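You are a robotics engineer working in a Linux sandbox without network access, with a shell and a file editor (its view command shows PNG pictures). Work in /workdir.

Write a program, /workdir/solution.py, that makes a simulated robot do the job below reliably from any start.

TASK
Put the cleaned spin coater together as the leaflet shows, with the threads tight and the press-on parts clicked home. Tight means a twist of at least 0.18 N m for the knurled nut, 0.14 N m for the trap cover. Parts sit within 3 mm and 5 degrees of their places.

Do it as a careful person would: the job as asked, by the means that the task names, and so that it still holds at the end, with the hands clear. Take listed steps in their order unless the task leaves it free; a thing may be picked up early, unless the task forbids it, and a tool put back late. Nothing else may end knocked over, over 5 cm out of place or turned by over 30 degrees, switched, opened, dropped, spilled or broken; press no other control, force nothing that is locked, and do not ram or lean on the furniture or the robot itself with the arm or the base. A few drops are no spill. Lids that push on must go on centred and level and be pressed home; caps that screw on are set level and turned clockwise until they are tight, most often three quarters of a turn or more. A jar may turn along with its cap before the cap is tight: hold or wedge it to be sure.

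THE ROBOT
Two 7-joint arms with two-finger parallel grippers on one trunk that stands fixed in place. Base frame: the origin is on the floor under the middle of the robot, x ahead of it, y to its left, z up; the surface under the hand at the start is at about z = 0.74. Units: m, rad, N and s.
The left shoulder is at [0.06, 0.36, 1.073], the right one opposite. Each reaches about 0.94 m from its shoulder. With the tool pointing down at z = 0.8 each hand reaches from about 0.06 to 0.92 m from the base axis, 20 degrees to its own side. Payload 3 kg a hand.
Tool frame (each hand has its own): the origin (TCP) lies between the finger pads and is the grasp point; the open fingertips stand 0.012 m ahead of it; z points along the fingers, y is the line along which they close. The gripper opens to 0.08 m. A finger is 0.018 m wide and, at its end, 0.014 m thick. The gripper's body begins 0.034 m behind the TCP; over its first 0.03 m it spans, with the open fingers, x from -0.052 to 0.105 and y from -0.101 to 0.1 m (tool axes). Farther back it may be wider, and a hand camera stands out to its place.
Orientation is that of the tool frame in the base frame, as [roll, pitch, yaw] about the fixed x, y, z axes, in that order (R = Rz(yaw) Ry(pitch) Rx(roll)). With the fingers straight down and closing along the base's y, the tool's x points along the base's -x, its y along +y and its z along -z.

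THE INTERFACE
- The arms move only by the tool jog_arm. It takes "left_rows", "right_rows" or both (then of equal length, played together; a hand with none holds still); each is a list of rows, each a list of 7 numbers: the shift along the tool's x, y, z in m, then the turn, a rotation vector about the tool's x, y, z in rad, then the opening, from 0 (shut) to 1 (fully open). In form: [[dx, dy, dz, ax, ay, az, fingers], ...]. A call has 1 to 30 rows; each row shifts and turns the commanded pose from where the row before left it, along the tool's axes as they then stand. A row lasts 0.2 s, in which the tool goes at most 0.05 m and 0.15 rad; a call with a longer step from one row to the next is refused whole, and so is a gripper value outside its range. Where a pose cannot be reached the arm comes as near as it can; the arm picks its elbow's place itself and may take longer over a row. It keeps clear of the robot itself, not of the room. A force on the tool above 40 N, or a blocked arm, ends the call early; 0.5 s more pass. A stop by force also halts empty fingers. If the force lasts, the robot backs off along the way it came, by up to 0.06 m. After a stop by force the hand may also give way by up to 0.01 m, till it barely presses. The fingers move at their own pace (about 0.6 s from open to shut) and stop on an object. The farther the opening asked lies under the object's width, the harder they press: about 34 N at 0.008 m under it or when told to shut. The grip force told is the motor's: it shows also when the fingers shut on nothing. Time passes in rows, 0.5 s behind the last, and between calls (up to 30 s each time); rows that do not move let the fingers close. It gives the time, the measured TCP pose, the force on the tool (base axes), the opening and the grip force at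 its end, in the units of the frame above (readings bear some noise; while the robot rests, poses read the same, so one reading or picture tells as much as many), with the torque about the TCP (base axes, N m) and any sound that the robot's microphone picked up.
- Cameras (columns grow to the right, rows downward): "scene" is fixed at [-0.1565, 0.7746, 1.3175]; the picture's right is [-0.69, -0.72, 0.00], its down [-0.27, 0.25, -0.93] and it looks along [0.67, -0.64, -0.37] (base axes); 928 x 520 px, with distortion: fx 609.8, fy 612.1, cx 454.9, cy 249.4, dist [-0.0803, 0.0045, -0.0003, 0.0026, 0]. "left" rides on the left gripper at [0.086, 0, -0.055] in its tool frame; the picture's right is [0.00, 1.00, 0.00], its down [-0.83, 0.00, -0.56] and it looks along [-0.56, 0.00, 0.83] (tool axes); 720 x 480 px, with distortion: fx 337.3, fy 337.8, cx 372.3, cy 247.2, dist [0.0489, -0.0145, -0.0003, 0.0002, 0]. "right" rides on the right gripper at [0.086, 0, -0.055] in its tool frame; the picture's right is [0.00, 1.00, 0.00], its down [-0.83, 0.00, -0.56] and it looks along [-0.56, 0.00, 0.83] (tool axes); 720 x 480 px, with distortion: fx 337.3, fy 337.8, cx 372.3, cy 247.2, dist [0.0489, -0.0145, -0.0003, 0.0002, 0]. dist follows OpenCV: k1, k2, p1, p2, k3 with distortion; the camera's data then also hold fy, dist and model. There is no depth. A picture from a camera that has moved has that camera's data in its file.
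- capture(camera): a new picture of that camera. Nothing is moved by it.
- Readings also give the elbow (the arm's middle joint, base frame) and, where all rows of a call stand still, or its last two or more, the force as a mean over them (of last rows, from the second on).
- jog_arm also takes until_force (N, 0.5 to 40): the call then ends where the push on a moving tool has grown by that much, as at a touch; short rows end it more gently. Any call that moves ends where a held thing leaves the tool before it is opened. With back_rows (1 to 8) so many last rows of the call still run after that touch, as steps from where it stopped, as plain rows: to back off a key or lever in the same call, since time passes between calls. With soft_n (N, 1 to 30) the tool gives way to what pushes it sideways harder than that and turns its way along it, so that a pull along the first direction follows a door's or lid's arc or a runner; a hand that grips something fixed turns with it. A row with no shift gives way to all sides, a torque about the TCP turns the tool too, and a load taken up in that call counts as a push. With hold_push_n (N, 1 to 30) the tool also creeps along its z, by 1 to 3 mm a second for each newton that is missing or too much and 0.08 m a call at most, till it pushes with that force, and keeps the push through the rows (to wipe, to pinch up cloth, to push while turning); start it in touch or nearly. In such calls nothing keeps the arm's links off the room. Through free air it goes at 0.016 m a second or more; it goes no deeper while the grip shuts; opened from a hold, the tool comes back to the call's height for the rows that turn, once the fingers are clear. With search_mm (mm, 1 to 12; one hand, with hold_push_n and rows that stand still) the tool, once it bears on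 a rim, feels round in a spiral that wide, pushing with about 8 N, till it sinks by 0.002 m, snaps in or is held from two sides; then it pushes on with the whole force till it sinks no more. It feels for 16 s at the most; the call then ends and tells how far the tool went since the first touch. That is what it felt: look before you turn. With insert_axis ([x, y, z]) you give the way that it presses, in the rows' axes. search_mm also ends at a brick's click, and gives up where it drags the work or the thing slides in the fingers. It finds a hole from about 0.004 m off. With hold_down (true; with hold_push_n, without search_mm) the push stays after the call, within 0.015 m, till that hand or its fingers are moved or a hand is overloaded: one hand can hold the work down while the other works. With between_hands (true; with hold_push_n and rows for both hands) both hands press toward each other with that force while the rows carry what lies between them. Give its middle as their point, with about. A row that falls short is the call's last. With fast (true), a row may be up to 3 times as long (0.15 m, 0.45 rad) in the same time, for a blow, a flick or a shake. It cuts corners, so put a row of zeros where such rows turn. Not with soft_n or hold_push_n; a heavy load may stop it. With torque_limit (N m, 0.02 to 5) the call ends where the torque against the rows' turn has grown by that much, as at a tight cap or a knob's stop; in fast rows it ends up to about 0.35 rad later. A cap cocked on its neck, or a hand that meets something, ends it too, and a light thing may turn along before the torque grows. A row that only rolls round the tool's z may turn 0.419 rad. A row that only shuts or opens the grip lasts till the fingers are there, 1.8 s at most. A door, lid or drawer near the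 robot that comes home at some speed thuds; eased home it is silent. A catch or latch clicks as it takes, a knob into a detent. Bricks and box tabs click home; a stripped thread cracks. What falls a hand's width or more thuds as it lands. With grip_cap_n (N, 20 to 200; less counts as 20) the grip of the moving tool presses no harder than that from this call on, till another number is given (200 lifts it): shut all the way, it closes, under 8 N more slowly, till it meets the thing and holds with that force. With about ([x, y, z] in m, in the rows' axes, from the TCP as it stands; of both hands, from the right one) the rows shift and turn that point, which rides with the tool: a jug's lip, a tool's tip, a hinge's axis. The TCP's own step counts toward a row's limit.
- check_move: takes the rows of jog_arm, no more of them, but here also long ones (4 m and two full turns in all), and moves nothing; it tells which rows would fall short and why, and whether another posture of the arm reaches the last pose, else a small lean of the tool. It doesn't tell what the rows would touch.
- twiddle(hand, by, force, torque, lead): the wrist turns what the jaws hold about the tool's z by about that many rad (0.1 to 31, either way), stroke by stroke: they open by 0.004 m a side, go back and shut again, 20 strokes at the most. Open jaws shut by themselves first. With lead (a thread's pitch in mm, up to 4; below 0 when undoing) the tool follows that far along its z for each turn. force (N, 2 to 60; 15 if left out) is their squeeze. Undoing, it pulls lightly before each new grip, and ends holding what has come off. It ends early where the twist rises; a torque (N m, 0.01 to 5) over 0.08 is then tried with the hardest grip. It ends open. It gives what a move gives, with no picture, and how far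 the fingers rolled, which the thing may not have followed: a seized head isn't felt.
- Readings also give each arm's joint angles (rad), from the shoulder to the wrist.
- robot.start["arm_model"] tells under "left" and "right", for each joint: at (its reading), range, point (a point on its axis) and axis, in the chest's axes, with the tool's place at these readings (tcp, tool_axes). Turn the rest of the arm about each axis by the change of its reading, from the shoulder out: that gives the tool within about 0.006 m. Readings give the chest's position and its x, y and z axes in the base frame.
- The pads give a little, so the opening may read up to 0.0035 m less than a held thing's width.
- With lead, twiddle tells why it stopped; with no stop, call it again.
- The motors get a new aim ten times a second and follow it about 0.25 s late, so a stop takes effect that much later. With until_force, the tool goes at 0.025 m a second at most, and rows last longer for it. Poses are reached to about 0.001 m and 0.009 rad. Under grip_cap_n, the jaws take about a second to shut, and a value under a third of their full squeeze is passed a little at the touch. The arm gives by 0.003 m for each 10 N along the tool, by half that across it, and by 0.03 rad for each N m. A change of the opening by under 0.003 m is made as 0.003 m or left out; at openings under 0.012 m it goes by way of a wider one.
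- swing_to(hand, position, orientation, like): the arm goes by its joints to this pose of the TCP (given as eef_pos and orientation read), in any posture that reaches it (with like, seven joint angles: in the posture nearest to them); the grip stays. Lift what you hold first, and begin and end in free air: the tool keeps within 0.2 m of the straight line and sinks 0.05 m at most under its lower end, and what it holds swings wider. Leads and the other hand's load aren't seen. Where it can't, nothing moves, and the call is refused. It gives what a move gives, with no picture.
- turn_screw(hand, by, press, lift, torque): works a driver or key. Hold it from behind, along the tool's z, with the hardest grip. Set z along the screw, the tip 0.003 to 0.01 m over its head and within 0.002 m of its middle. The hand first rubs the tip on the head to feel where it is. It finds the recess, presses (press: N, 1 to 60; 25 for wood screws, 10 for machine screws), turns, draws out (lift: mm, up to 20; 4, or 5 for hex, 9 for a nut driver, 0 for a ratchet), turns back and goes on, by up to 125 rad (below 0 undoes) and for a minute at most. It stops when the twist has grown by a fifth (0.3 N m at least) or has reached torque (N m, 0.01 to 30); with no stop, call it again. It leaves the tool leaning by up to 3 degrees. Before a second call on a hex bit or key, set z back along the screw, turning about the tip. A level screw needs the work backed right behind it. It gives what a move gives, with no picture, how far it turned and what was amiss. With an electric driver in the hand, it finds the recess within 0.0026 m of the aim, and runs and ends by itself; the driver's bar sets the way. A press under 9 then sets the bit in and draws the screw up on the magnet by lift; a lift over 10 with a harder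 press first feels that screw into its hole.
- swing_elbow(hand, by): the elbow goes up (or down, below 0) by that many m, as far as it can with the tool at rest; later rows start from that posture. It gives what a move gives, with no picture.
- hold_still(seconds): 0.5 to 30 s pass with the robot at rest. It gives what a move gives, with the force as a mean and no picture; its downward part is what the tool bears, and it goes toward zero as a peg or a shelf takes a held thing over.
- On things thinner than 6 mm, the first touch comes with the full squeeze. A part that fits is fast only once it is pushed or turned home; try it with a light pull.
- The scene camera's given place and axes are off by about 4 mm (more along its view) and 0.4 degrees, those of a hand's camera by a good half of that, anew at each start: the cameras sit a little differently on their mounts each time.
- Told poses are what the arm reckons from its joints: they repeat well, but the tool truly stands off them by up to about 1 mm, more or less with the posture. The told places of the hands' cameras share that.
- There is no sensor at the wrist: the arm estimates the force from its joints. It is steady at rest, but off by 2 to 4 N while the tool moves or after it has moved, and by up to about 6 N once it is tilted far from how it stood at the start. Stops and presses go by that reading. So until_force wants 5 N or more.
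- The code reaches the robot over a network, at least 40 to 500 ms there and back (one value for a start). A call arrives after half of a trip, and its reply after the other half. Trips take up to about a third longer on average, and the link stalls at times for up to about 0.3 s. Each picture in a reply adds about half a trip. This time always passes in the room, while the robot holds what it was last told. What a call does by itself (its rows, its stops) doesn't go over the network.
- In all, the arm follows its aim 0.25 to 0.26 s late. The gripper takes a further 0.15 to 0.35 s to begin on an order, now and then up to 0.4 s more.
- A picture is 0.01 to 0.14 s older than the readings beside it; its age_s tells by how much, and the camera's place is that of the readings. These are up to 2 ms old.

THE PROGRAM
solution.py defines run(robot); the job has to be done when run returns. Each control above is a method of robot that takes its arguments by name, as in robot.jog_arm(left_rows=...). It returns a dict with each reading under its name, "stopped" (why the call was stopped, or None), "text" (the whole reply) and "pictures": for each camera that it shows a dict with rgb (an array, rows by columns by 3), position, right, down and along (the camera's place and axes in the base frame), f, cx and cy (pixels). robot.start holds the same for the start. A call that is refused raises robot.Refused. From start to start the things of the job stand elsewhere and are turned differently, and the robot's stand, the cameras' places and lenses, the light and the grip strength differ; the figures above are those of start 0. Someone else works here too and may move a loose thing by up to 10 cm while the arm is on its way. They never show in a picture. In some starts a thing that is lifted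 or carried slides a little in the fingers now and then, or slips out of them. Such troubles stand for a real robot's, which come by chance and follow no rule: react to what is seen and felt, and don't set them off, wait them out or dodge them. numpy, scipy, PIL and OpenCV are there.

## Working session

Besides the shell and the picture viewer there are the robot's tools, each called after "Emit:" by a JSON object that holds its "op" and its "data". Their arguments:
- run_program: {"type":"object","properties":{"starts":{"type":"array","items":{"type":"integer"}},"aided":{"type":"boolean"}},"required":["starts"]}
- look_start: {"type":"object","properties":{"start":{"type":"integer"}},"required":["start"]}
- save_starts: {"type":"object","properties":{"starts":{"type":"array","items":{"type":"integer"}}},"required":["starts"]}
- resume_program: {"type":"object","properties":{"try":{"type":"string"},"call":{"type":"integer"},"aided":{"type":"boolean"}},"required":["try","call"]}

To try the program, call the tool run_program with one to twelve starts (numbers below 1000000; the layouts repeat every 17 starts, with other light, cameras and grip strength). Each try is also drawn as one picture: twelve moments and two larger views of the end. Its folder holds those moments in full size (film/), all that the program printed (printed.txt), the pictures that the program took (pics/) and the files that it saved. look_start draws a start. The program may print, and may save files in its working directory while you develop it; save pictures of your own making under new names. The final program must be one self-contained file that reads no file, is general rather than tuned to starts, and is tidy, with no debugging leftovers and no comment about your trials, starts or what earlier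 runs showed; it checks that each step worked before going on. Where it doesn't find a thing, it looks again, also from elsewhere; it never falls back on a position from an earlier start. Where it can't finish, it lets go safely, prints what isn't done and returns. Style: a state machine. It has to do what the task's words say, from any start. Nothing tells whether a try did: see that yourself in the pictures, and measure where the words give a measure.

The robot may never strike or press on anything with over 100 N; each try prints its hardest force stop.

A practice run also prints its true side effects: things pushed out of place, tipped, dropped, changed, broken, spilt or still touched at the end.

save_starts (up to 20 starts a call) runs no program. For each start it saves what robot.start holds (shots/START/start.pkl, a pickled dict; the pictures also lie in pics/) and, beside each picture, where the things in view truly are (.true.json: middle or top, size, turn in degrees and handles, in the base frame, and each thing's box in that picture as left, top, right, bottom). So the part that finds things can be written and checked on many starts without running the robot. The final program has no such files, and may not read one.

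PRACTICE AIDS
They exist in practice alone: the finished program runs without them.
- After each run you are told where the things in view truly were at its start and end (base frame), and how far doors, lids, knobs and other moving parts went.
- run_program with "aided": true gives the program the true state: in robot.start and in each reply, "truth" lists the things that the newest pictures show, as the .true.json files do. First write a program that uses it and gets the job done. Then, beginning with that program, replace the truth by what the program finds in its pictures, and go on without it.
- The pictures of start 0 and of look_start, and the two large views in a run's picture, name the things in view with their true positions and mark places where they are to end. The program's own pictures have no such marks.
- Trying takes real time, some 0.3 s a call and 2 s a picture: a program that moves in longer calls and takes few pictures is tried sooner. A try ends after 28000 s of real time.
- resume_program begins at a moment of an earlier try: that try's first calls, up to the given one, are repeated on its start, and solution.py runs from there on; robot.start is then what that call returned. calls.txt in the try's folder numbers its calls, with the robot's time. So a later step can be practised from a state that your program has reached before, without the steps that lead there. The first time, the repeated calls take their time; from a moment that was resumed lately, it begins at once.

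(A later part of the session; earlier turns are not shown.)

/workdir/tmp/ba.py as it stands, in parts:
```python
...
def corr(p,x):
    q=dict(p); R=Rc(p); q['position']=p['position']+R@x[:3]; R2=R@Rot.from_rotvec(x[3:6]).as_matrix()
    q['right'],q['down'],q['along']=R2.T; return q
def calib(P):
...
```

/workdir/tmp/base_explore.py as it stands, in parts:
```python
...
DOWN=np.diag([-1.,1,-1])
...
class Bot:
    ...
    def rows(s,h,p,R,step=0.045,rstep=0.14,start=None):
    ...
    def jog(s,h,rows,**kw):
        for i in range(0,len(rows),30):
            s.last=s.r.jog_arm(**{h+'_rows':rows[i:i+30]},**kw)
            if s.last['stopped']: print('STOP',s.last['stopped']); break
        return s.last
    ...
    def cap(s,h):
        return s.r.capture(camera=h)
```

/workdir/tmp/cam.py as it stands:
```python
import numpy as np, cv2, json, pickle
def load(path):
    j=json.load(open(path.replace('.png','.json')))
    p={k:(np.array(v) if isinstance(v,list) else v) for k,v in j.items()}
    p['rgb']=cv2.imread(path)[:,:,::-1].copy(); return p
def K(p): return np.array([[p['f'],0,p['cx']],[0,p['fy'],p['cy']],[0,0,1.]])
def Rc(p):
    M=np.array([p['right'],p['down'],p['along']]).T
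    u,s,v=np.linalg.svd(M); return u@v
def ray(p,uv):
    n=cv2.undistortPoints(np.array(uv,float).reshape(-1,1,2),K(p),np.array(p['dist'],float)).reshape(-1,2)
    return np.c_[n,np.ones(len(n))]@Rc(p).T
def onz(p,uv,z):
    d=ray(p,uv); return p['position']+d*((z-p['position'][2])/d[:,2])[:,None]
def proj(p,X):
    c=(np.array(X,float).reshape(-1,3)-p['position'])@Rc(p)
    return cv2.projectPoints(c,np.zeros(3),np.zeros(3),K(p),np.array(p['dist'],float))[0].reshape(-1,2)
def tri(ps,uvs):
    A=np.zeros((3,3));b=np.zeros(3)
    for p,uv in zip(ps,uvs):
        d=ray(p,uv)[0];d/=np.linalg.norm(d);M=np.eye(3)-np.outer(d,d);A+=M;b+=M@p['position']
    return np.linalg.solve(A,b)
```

View /workdir/tmp/a.png

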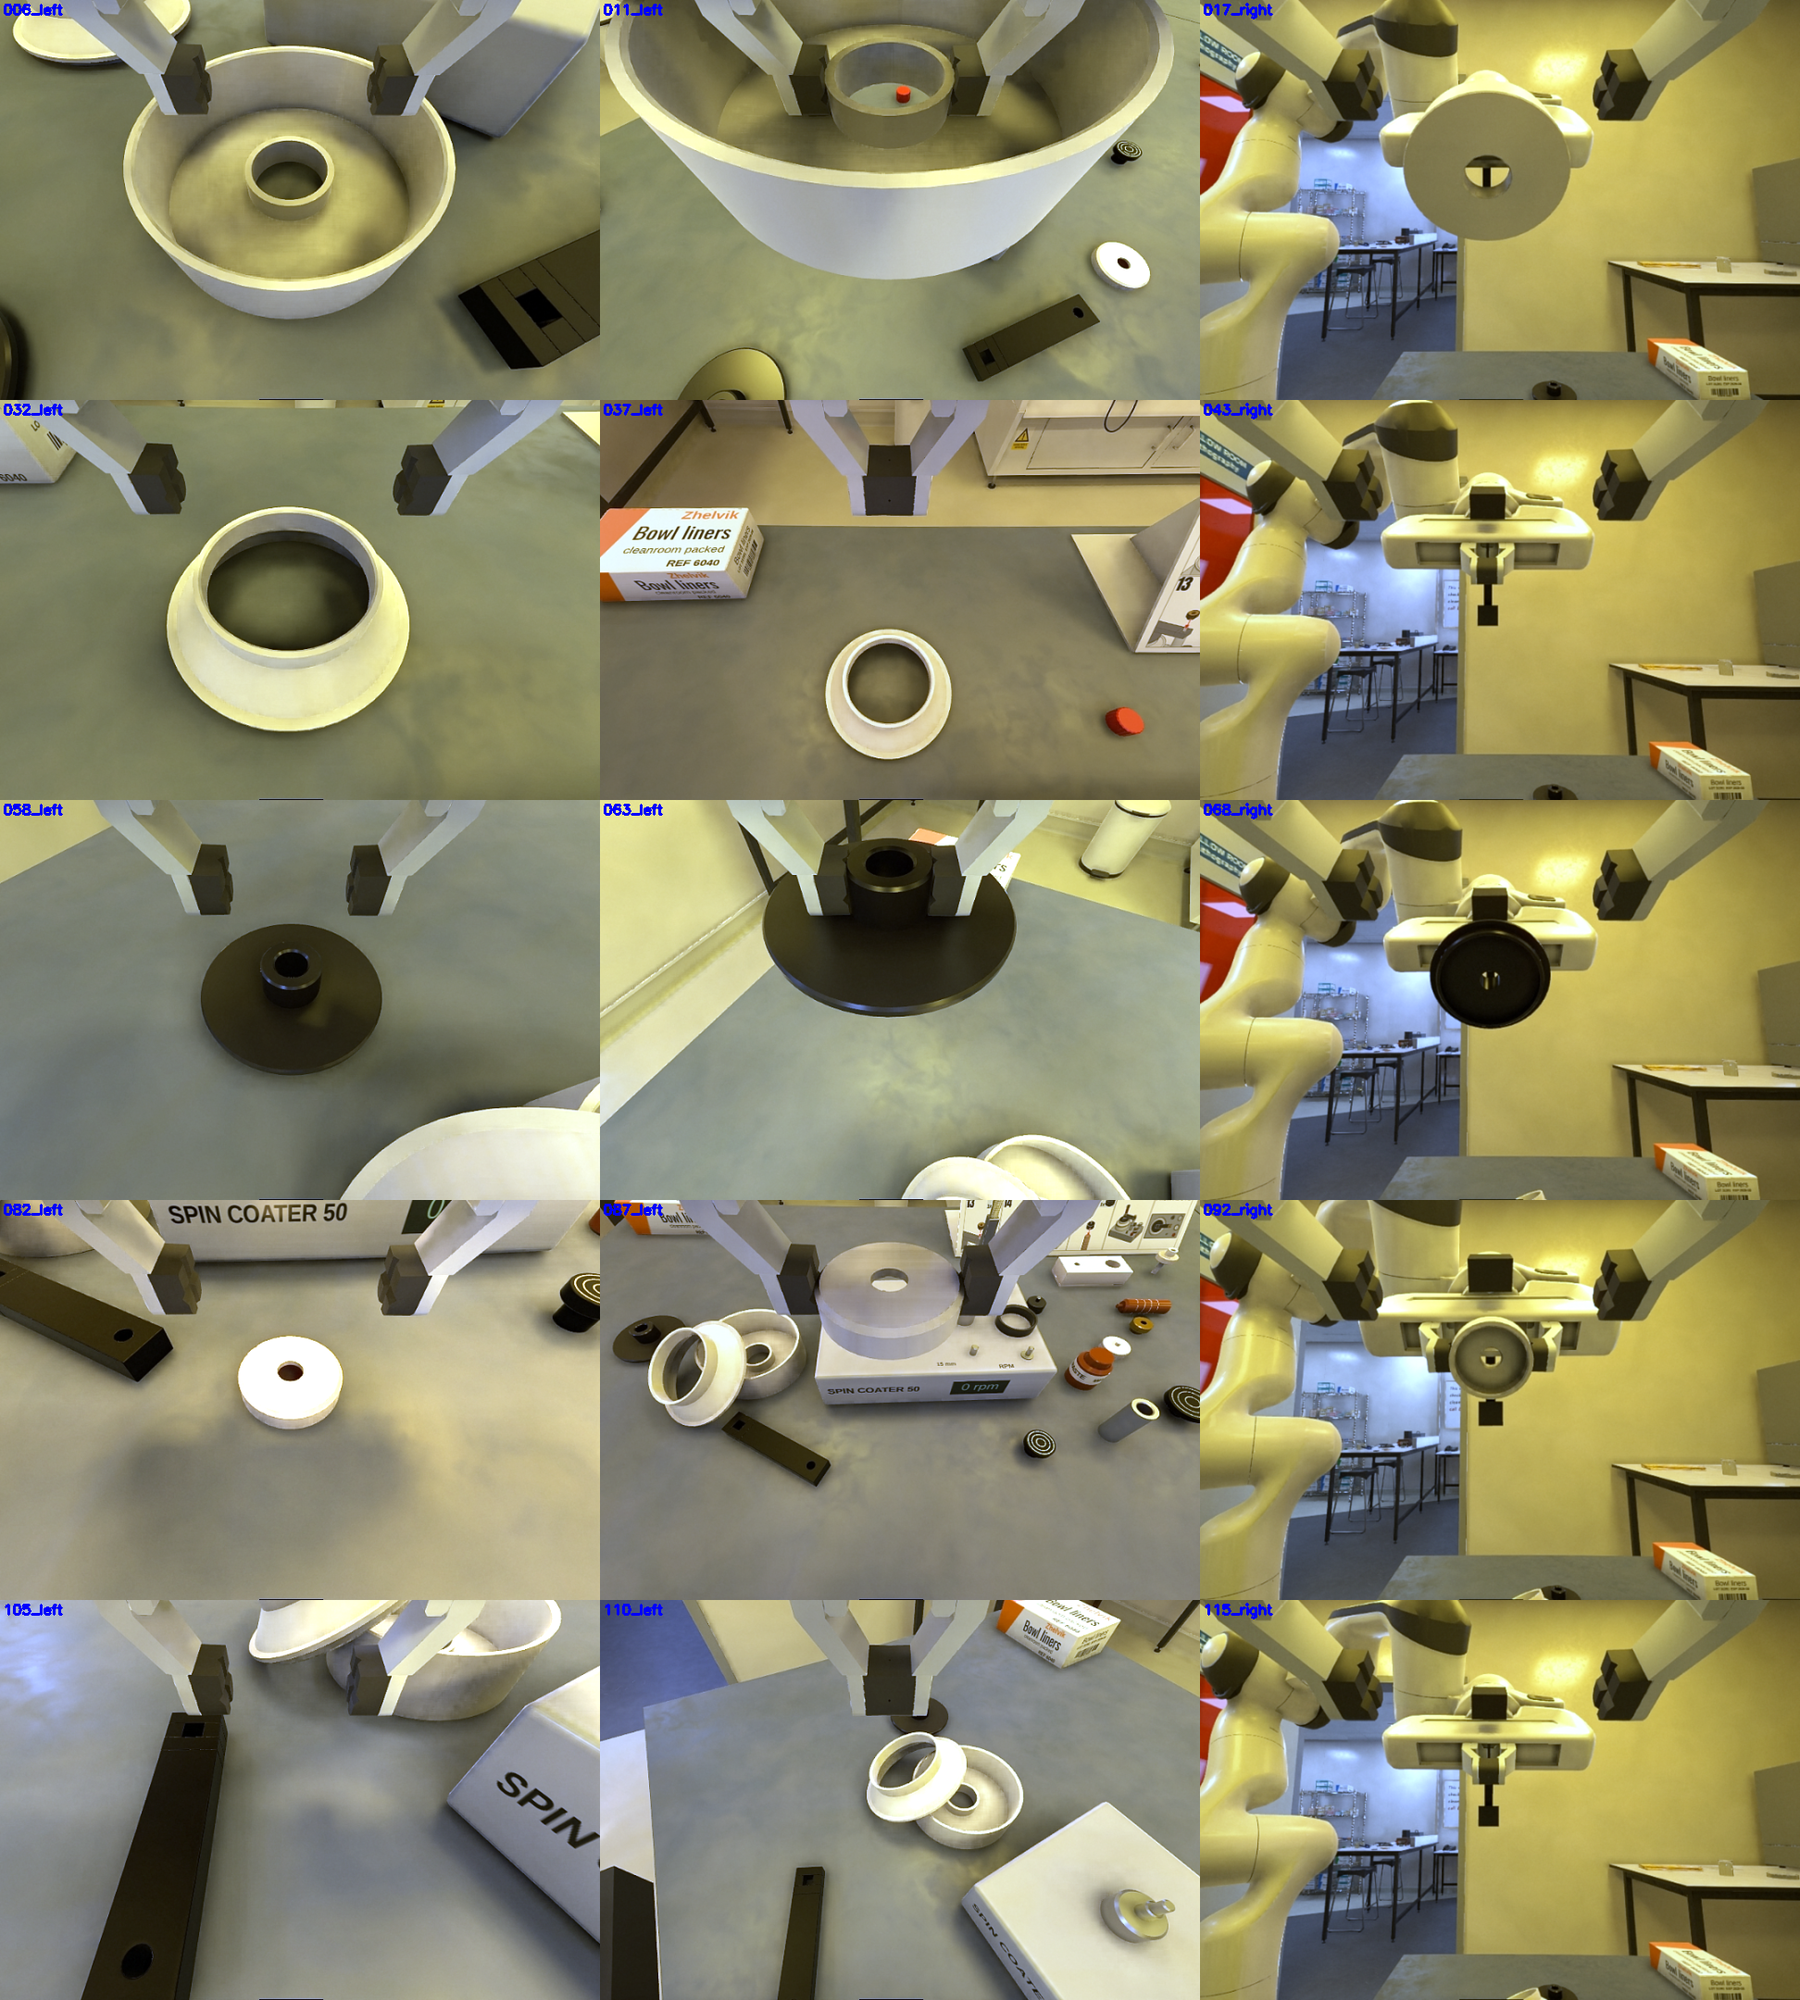

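```bash
cd /workdir; python3 - <<'E'
import cv2,numpy as np,glob,os
fs=sorted(glob.glob('runs/006_start9/pics/*.png'),key=lambda f:(int(os.path.basename(f).split('_')[0]),f))[3+15:]
names='adapter sleeve filter bronze jar medium small large nut syringe cover cap head knob'.split()
cols=[];k=0
for n in names:
    m=2 if n=='syringe' else 3; g=fs[k:k+m]; k+=m; ims=[]
    print(n,[os.path.basename(f)[:-4] for f in g])
    for j in range(3):
        if j>=m: ims.append(ims[0]*0); continue
        i=cv2.imread(g[j])[::-1,::-1]
        w=np.percentile(i.reshape(-1,3),97,axis=0); w=np.maximum(w,w.max()*.45); i=(np.clip(i/w,0,1)**.75*245).astype('u1')
        cy,h=((190,90),(120,120),(215,80))[j]
        ims.append(cv2.resize(i[cy-h:cy+h,348-h:348+h],(280,280),interpolation=cv2.INTER_CUBIC))
    cols.append(np.vstack(ims))
cv2.imwrite('tmp/a.png',np.vstack([np.hstack(cols[:7]),np.hstack(cols[7:])]))
E
```

```text
adapter ['128_right', '132_right', '137_left']
sleeve ['150_right', '154_right', '159_left']
filter ['171_right', '176_right', '180_left']
bronze ['193_right', '197_right', '202_left']
jar ['214_right', '218_right', '222_left']
medium ['234_left', '239_left', '243_right']
small ['255_right', '259_right', '264_left']
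large ['275_right', '280_right', '284_left']
nut ['296_right', '300_right', '305_left']
syringe ['316_right', '321_right']
cover ['330_right', '334_right', '339_left']
cap ['350_right', '354_right', '359_left']
head ['370_right', '375_right', '379_left']
knob ['390_left', '395_left', '399_right']
```

View /workdir/tmp/a.png

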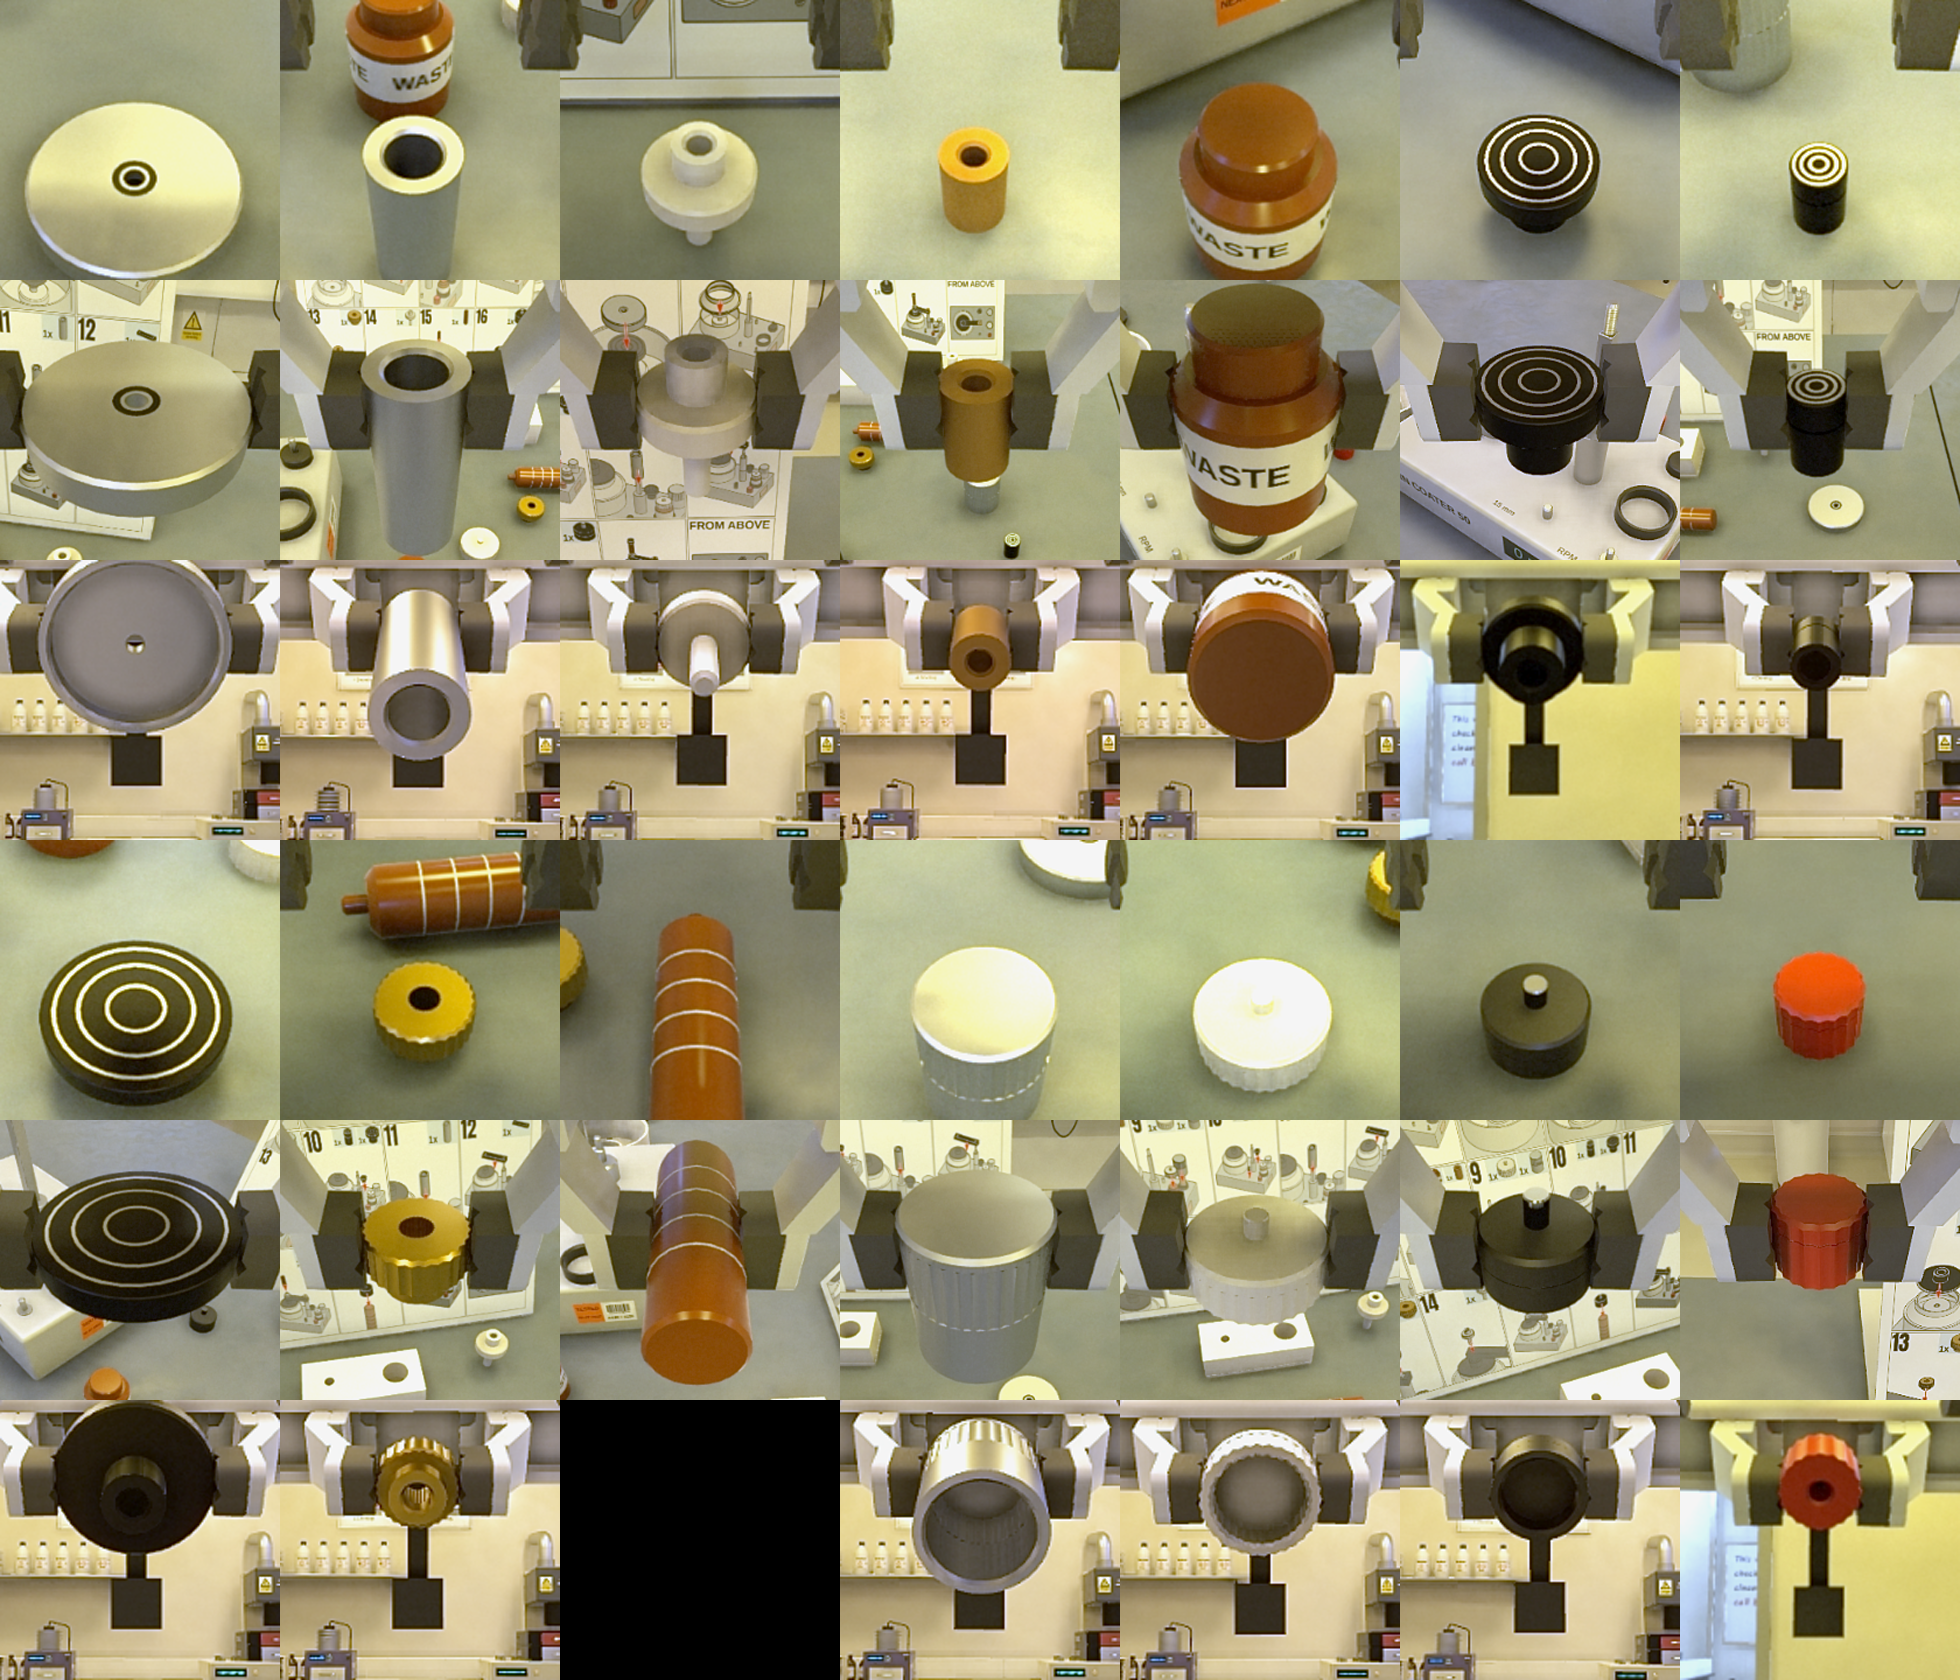

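```bash
cd /workdir
mkdir -p src; cat > src/a_geometry.py <<'E'
import itertools
from dataclasses import dataclass, field

import cv2
import numpy as np
from scipy.optimize import least_squares, linear_sum_assignment
from scipy.spatial.transform import Rotation

MM = 1e-3
UP = np.array([0.0, 0.0, 1.0])


# --------------------------------------------------------------------------------------
# Frames
# --------------------------------------------------------------------------------------

def turn(vector):
    """Rotation matrix of a rotation vector."""
    return cv2.Rodrigues(np.asarray(vector, float))[0]


def turn_vector(matrix):
    return Rotation.from_matrix(matrix).as_rotvec()


def frame(position=(0, 0, 0), rotation=None):
    pose = np.eye(4)
    pose[:3, 3] = position
    if rotation is not None:
        pose[:3, :3] = rotation
    return pose


def upright(x, y, z, yaw=0.0):
    return frame((x, y, z), turn(yaw * UP))


def shifted(pose, shift):
    return frame(pose[:3, 3] + shift, pose[:3, :3])


def inverse(pose):
    return frame(-pose[:3, 3] @ pose[:3, :3], pose[:3, :3].T)


def carry(pose, points):
    """Points given in the frame `pose`, expressed in its parent frame."""
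    return np.asarray(points) @ pose[:3, :3].T + pose[:3, 3]


def unit(vectors):
    return vectors / np.maximum(np.linalg.norm(vectors, axis=-1, keepdims=True), 1e-12)


def wrap(angle):
    return (angle + np.pi) % (2 * np.pi) - np.pi


def heading(pose):
    return np.arctan2(pose[1, 0], pose[0, 0])


def angle_between(a, b):
    return np.arctan2(np.linalg.norm(np.cross(a, b)), np.dot(a, b))


def turn_onto(a, b):
    """The smallest rotation that takes direction a to direction b."""
    return turn(unit(np.cross(a, b)) * angle_between(a, b))


E
cat > tmp/meas.py <<'E'
# dev: fit profile dimensions
import sys,glob; sys.path.insert(0,'tmp')
from ba import *
np.set_printoptions(suppress=True,precision=2,linewidth=170)
XL=np.array([-0.12,0.11,-3.53,1.72,1.06,-4.5])/1000; XR=np.array([-2.94,1.03,-2.16,-3.37,2.01,-0.06])/1000
def L(run,n):
    p=load(glob.glob(f'runs/{run}*/pics/{n}.png')[0]); return corr(p,XL if 'left' in n else XR)
def side(p,o,S=10000,w=.04,h=(-.012,.06),axis=np.array([0,0,1.])):
    # rectify onto vertical plane through the axis
    v=o-p['position']; e=np.cross(v,axis); e/=np.linalg.norm(e)
    U,V=np.meshgrid(np.arange(-w,w,1/S),np.arange(h[1],h[0],-1/S))
    X=o+U[...,None]*e+V[...,None]*axis
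    m=proj(p,X).reshape(*U.shape,2).astype('f4')
    return cv2.remap(p['rgb'],m[...,0],m[...,1],cv2.INTER_CUBIC)
E
python3 - <<'E'
import sys,glob; sys.path.insert(0,'tmp')
from ba import *
fs=sorted(glob.glob('runs/004_start9/pics/*_right.png'))+['runs/005_start9/pics/038_right.png']+[f'runs/006_start9/pics/{n}_right.png' for n in (132,154,176,197,218,259,280,300,321,334,354,375,171,214)]
x=calib([load(f) for f in fs])
E
```

```text
n 6140 med 0.2030527822497254 x [-0.76  2.07 -2.22 -3.33  2.04 -0.17] sd [0.03 0.07 0.05 0.1  0.07 0.03]
```

```bash
cd /workdir; sed -i 's/XR=np.array(\[-2.94,1.03,-2.16,-3.37,2.01,-0.06\])/XR=np.array([-0.76,2.07,-2.22,-3.33,2.04,-0.17])/' tmp/meas.py
cat >> tmp/meas.py <<'E'
def circles_fit(views,circ,xy0,z0,show=None,reach=(3,2,1.2,1.2),freez=False,sc=3):
    """views: list of pics; circ: list of [r,h,mode] mm; mode: 'all','near','far'. all r,h free (prior 1mm)"""
    C=np.array([c[:2] for c in circ],float); x=np.r_[0,0,C.ravel()]; x0=x.copy()
    sd=np.r_[3,3,np.array([[1.,1. if len(c)<4 else 0.01] for c in circ]).ravel()]
    def pts(x,k,th):
        r,h=x[2+2*k],x[3+2*k]
        return np.c_[xy0[0]+(x[0]+r*np.cos(th))/1e3,xy0[1]+(x[1]+r*np.sin(th))/1e3,np.full(len(th),z0+h/1e3)]
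    for rc in reach:
        obs=[]
        for p in views:
            im=cv2.GaussianBlur(p['rgb'].astype('f4'),(0,0),.5)
            d=p['position'][:2]-xy0; az=np.arctan2(d[1],d[0])
            for k,c in enumerate(circ):
                half={'all':np.pi,'near':1.3,'far':1.2,'wide':2.0,'sides':np.pi}[c[2]]
                th=az+(np.pi if c[2]=='far' else 0)+np.linspace(-half,half,60,endpoint=False)
                uv=proj(p,pts(x,k,th)); t=proj(p,pts(x,k,th+.01))-uv; t/=np.linalg.norm(t,axis=1)[:,None]; n=np.c_[t[:,1],-t[:,0]]
                s=np.arange(-rc-.75,rc+.76,.25)
                g=(uv[:,None]+s[None,:,None]*n[:,None]).astype('f4')
                v=cv2.remap(im,g[...,0],g[...,1],cv2.INTER_CUBIC); G=np.linalg.norm(v[:,4:]-v[:,:-4],axis=2); s=s[2:-2]
                pk=(G[:,1:-1]>=G[:,:-2])&(G[:,1:-1]>G[:,2:]); sco=G[:,1:-1]*pk*np.exp(-(s[1:-1]/rc)**2); j=sco.argmax(1)
                ok=(sco.max(1)>2.5)&(uv[:,1]<478)&(uv[:,1]>2)&(uv[:,0]>2)&(uv[:,0]<718)
                obs.append((p,k,th[ok],(uv+n*s[1:-1][j][:,None])[ok],n[ok],np.minimum(sco.max(1)/15,1)[ok]))
        obs=[o for o in obs if len(o[2])]
        def res(x): return np.concatenate([((proj(p,pts(x,k,th))-q)*n).sum(1)*w for p,k,th,q,n,w in obs]+[(x-x0)/sd*.3])
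        s=least_squares(res,x,loss='cauchy',f_scale=.3); x=s.x
    ims=[]
    for p in views:
        c=proj(p,pts(x,int(np.argmax(C[:,0])),np.linspace(0,6.28,30))); allp=np.vstack([proj(p,pts(x,k,np.linspace(0,6.28,30))) for k in range(len(circ))])
        m=(allp.min(0)+allp.max(0))/2; hw=(allp.max(0)-allp.min(0)).max()/2+6; S=160/hw
        M=np.array([[-S,0,160+S*m[0]],[0,-S,160+S*m[1]]])
        im=cv2.warpAffine(p['rgb'],M,(320,320),flags=cv2.INTER_CUBIC).astype(float); im=((im/np.percentile(im,99)).clip(0,1)**.6*255).astype('u1')[:,:,::-1].copy()
        for o in obs:
            if o[0] is p:
                for u in proj(p,pts(x,o[1],o[2]))[::2]: cv2.circle(im,tuple(np.round(M@np.r_[u,1]).astype(int)),1,(255,0,0),-1)
        ims.append(im)
    return x[:2],x[2:].reshape(-1,2),ims
E
cat > tmp/m1.py <<'E'
from meas import *
Z=.74
J={
'bowl':((.555,.381),['006:006_left','005:018_left','005:021_left'],[[65,42,'all'],[62,42,'all'],[65,0,'near',1],[21.8,20,'all'],[18.5,20,'all'],[21.8,3,'near'],[62,3,'far']]),
'ring':((.781,.348),['006:032_left','006:037_left','005:031_left'],[[43,39,'all'],[40,39,'all'],[43,27,'near'],[67,7,'wide'],[40,26,'far']]),
'lid':((.594,.547),['006:058_left','005:011_left','003:000_left'],[[47,9,'all'],[47,6,'near'],[14.5,27,'all'],[8,27,'all'],[15,9,'near']]),
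'guard':((.377,.192),['006:082_left','006:011_left'],[[25.5,12,'all'],[6.5,12,'all'],[26,0,'near',1]]),
'adapter':((.688,-.367),['006:128_right','006:334_right'],[[28.5,10,'all'],[5.5,10,'all'],[3.7,10,'all'],[29,0,'near',1]]),
'sleeve':((.449,-.076),['006:150_right','005:023_left'],[[12.2,58,'all'],[7.7,57,'all'],[12.5,0,'near',1]]),
'filter':((.774,-.287),['006:171_right','006:300_right'],[[6.5,44,'all'],[3.5,44,'all'],[15,32,'wide'],[15,25,'near'],[6.5,32,'near']]),
'bronze':((.376,-.32),['006:193_right'],[[8.8,24,'all',1],[3.3,23,'all'],[9,0,'near',1]]),
'jar':((.531,-.07),['006:214_right','005:023_left','005:025_left','005:031_left'],[[14,50,'all'],[14,40,'near'],[20,35,'wide'],[20,26,'near'],[20,9,'near'],[20,1,'near']]),
'medium':((.425,.022),['006:234_left','005:023_left','005:025_left'],[[16,22,'all'],[16,14,'near']]),
'large':((.481,-.173),['006:275_right'],[[25,22,'all',1],[25,14,'near']]),
'nut':((.626,-.189),['006:296_right','005:031_left','005:025_left'],[[13.3,16,'all'],[4,16,'all'],[13.3,6,'near']]),
'cover':((.5733,-.3208),['006:330_right','005:051_left','004:000_right'],[[17.5,42,'all'],[18.5,0,'near',1]]),
'cap':((.5826,-.1333),['006:350_right','005:031_left','005:051_left'],[[17.7,12,'all'],[18,0,'near',1],[3,18,'all']]),
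'head':((.6774,-.0467),['006:370_right','005:031_left','005:025_left','005:028_left'],[[14.3,14,'all'],[14.5,0,'near',1],[2.6,21,'all']]),
'knob':((.747,.115),['006:390_left','005:031_left','003:008_left'],[[11.5,17,'all'],[12,0,'near',1]]),
}
ims=[]
for n,(xy,vs,c) in J.items():
    d,C,im=circles_fit([L(*v.split(':')) for v in vs],c,np.array(xy),Z); print(n,d,' '.join('(%.1f,%.1f)'%tuple(a) for a in C)); ims+=im[:2] if len(im)>1 else im*2
ims+=[ims[0]*0]*(36-len(ims))
cv2.imwrite('tmp/a.png',np.vstack([np.hstack(ims[i:i+6]) for i in range(0,36,6)]))
E
cd tmp/.. && PYTHONPATH=tmp python3 tmp/m1.py
```

```text
Traceback (most recent call last):
  File "/workdir/tmp/m1.py", line 1, in <module>
    from meas import *
  File "/workdir/tmp/meas.py", line 3, in <module>
    from ba import *
  File "/workdir/tmp/ba.py", line 2, in <module>
    from cam import *
  File "/workdir/tmp/cam.py", line 1, in <module>
    import numpy as np, cv2, json, pickle
ModuleNotFoundError: No module named 'cv2'
```

View /workdir/tmp/a.png

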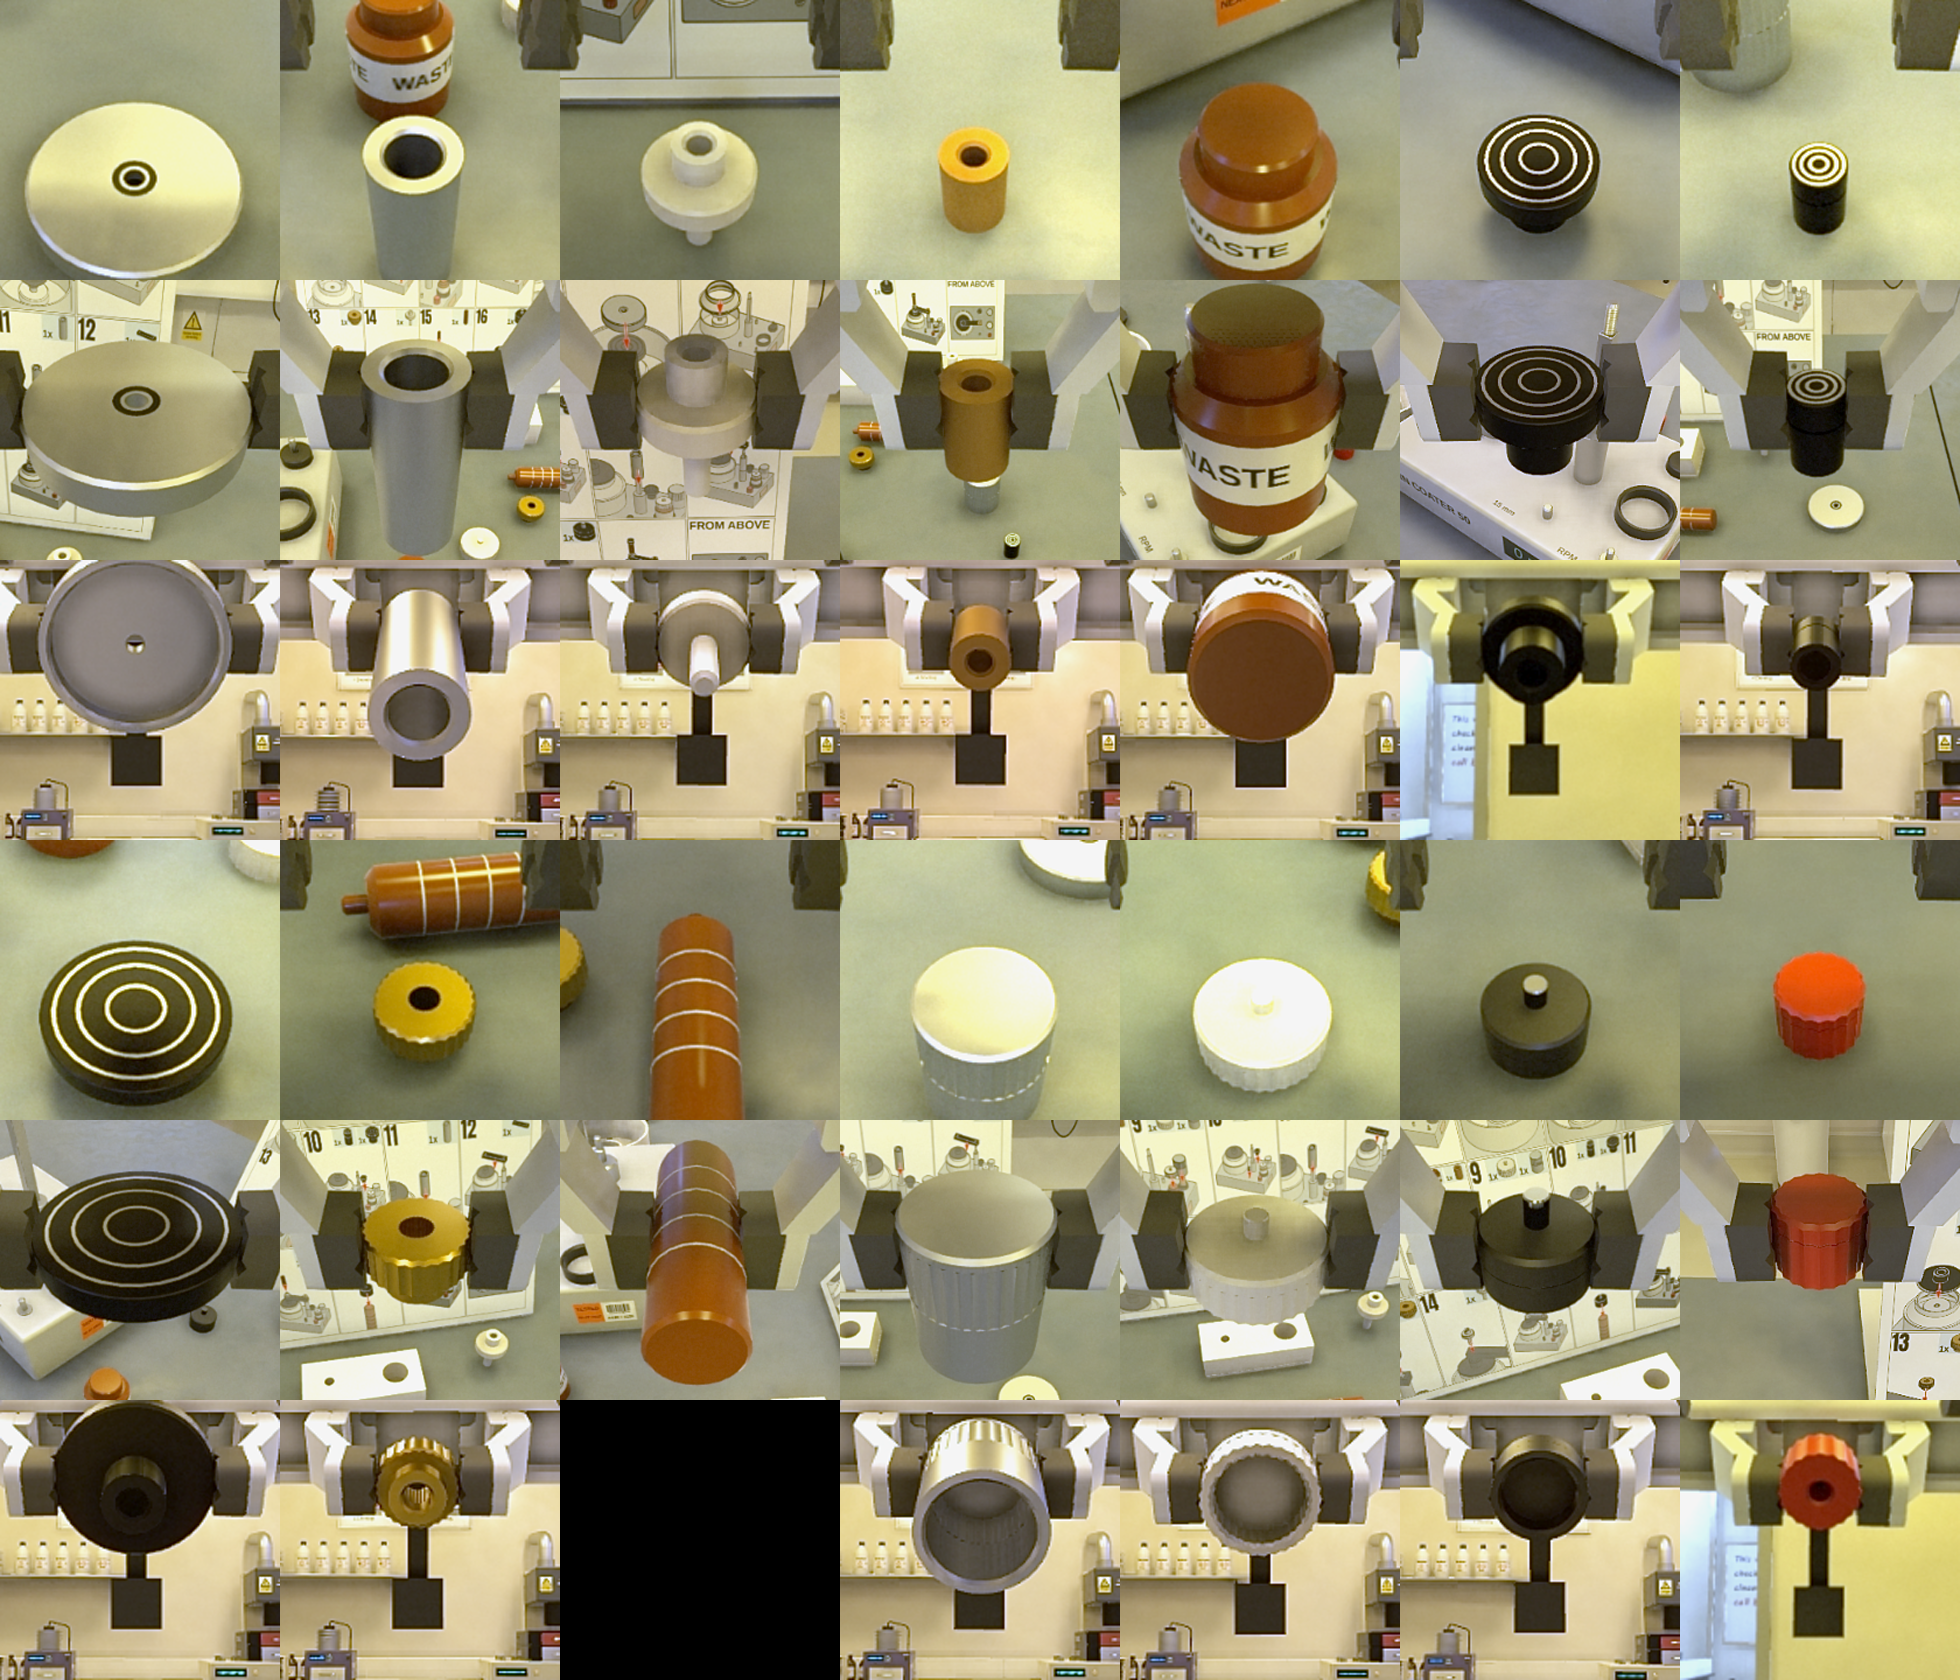

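```bash
cd /workdir; python3 tmp/m1.py && python3 -c "
import cv2; i=cv2.imread('tmp/a.png'); cv2.imwrite('tmp/a.png',cv2.resize(i,None,fx=.8,fy=.8,interpolation=cv2.INTER_AREA))"
```

```text
bowl [0.52 0.37] (64.9,42.5) (62.3,42.5) (64.8,1.3) (21.8,18.5) (18.5,18.5) (21.8,4.4) (61.3,4.4)
ring [0.93 1.27] (42.1,37.9) (42.1,37.9) (43.4,23.8) (67.3,9.7) (42.2,25.6)
lid [0.23 0.44] (46.9,9.4) (46.8,6.3) (15.0,26.6) (7.9,26.5) (14.9,10.4)
guard [0.76 0.55] (26.0,10.1) (6.5,12.2) (26.0,0.0)
adapter [-1.76  0.29] (28.3,11.4) (5.8,12.6) (2.8,12.7) (28.0,0.0)
sleeve [0.43 0.22] (12.7,57.9) (7.7,56.6) (12.9,0.0)
filter [-0.59  0.24] (7.0,45.0) (3.3,43.9) (15.0,34.9) (15.0,27.9) (6.9,35.6)
bronze [0.27 0.44] (9.1,24.0) (3.5,22.9) (9.1,-0.0)
jar [0.04 0.53] (14.0,49.4) (13.5,38.9) (20.3,33.5) (19.8,26.3) (20.3,15.4) (19.9,2.0)
medium [0.55 0.63] (16.0,21.9) (15.9,15.1)
large [-0.16  0.63] (25.2,22.0) (25.0,15.2)
nut [0.1  0.07] (13.3,15.7) (4.1,16.4) (13.4,7.2)
cover [-1.03 -2.26] (17.6,42.8) (18.5,-0.0)
cap [ 0.77 -0.9 ] (18.2,11.9) (17.9,0.0) (2.6,17.2)
head [0.92 0.25] (14.5,14.6) (14.5,0.7) (3.0,22.2)
knob [3.78 0.61] (11.6,17.7) (11.3,0.0)
```

```bash
cd /workdir
cat tmp/base_explore.py > solution.py; cat >> solution.py <<'E'
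def run(robot):
    b=Bot(robot)
    go=lambda h,p,R=DOWN: b.jog(h,b.rows(h,p,R))
    for h,s in (('right',-1),('left',1)):
        p,_=b.pose(h); go(h,[p[0],p[1],1.08]); go(h,[.34,s*.58,1.08])
    for h,s in (('right',-1),('left',1)):
        for x,y in ((.34,.58),(.53,.58),(.72,.58),(.74,.34),(.72,.10),(.53,.10),(.53,.34),(.34,.10),(.34,.34)):
            go(h,[x,s*y,1.08]); b.cap(h)
        go(h,[.34,s*.58,1.08])
E
```

```text
(no output)
```

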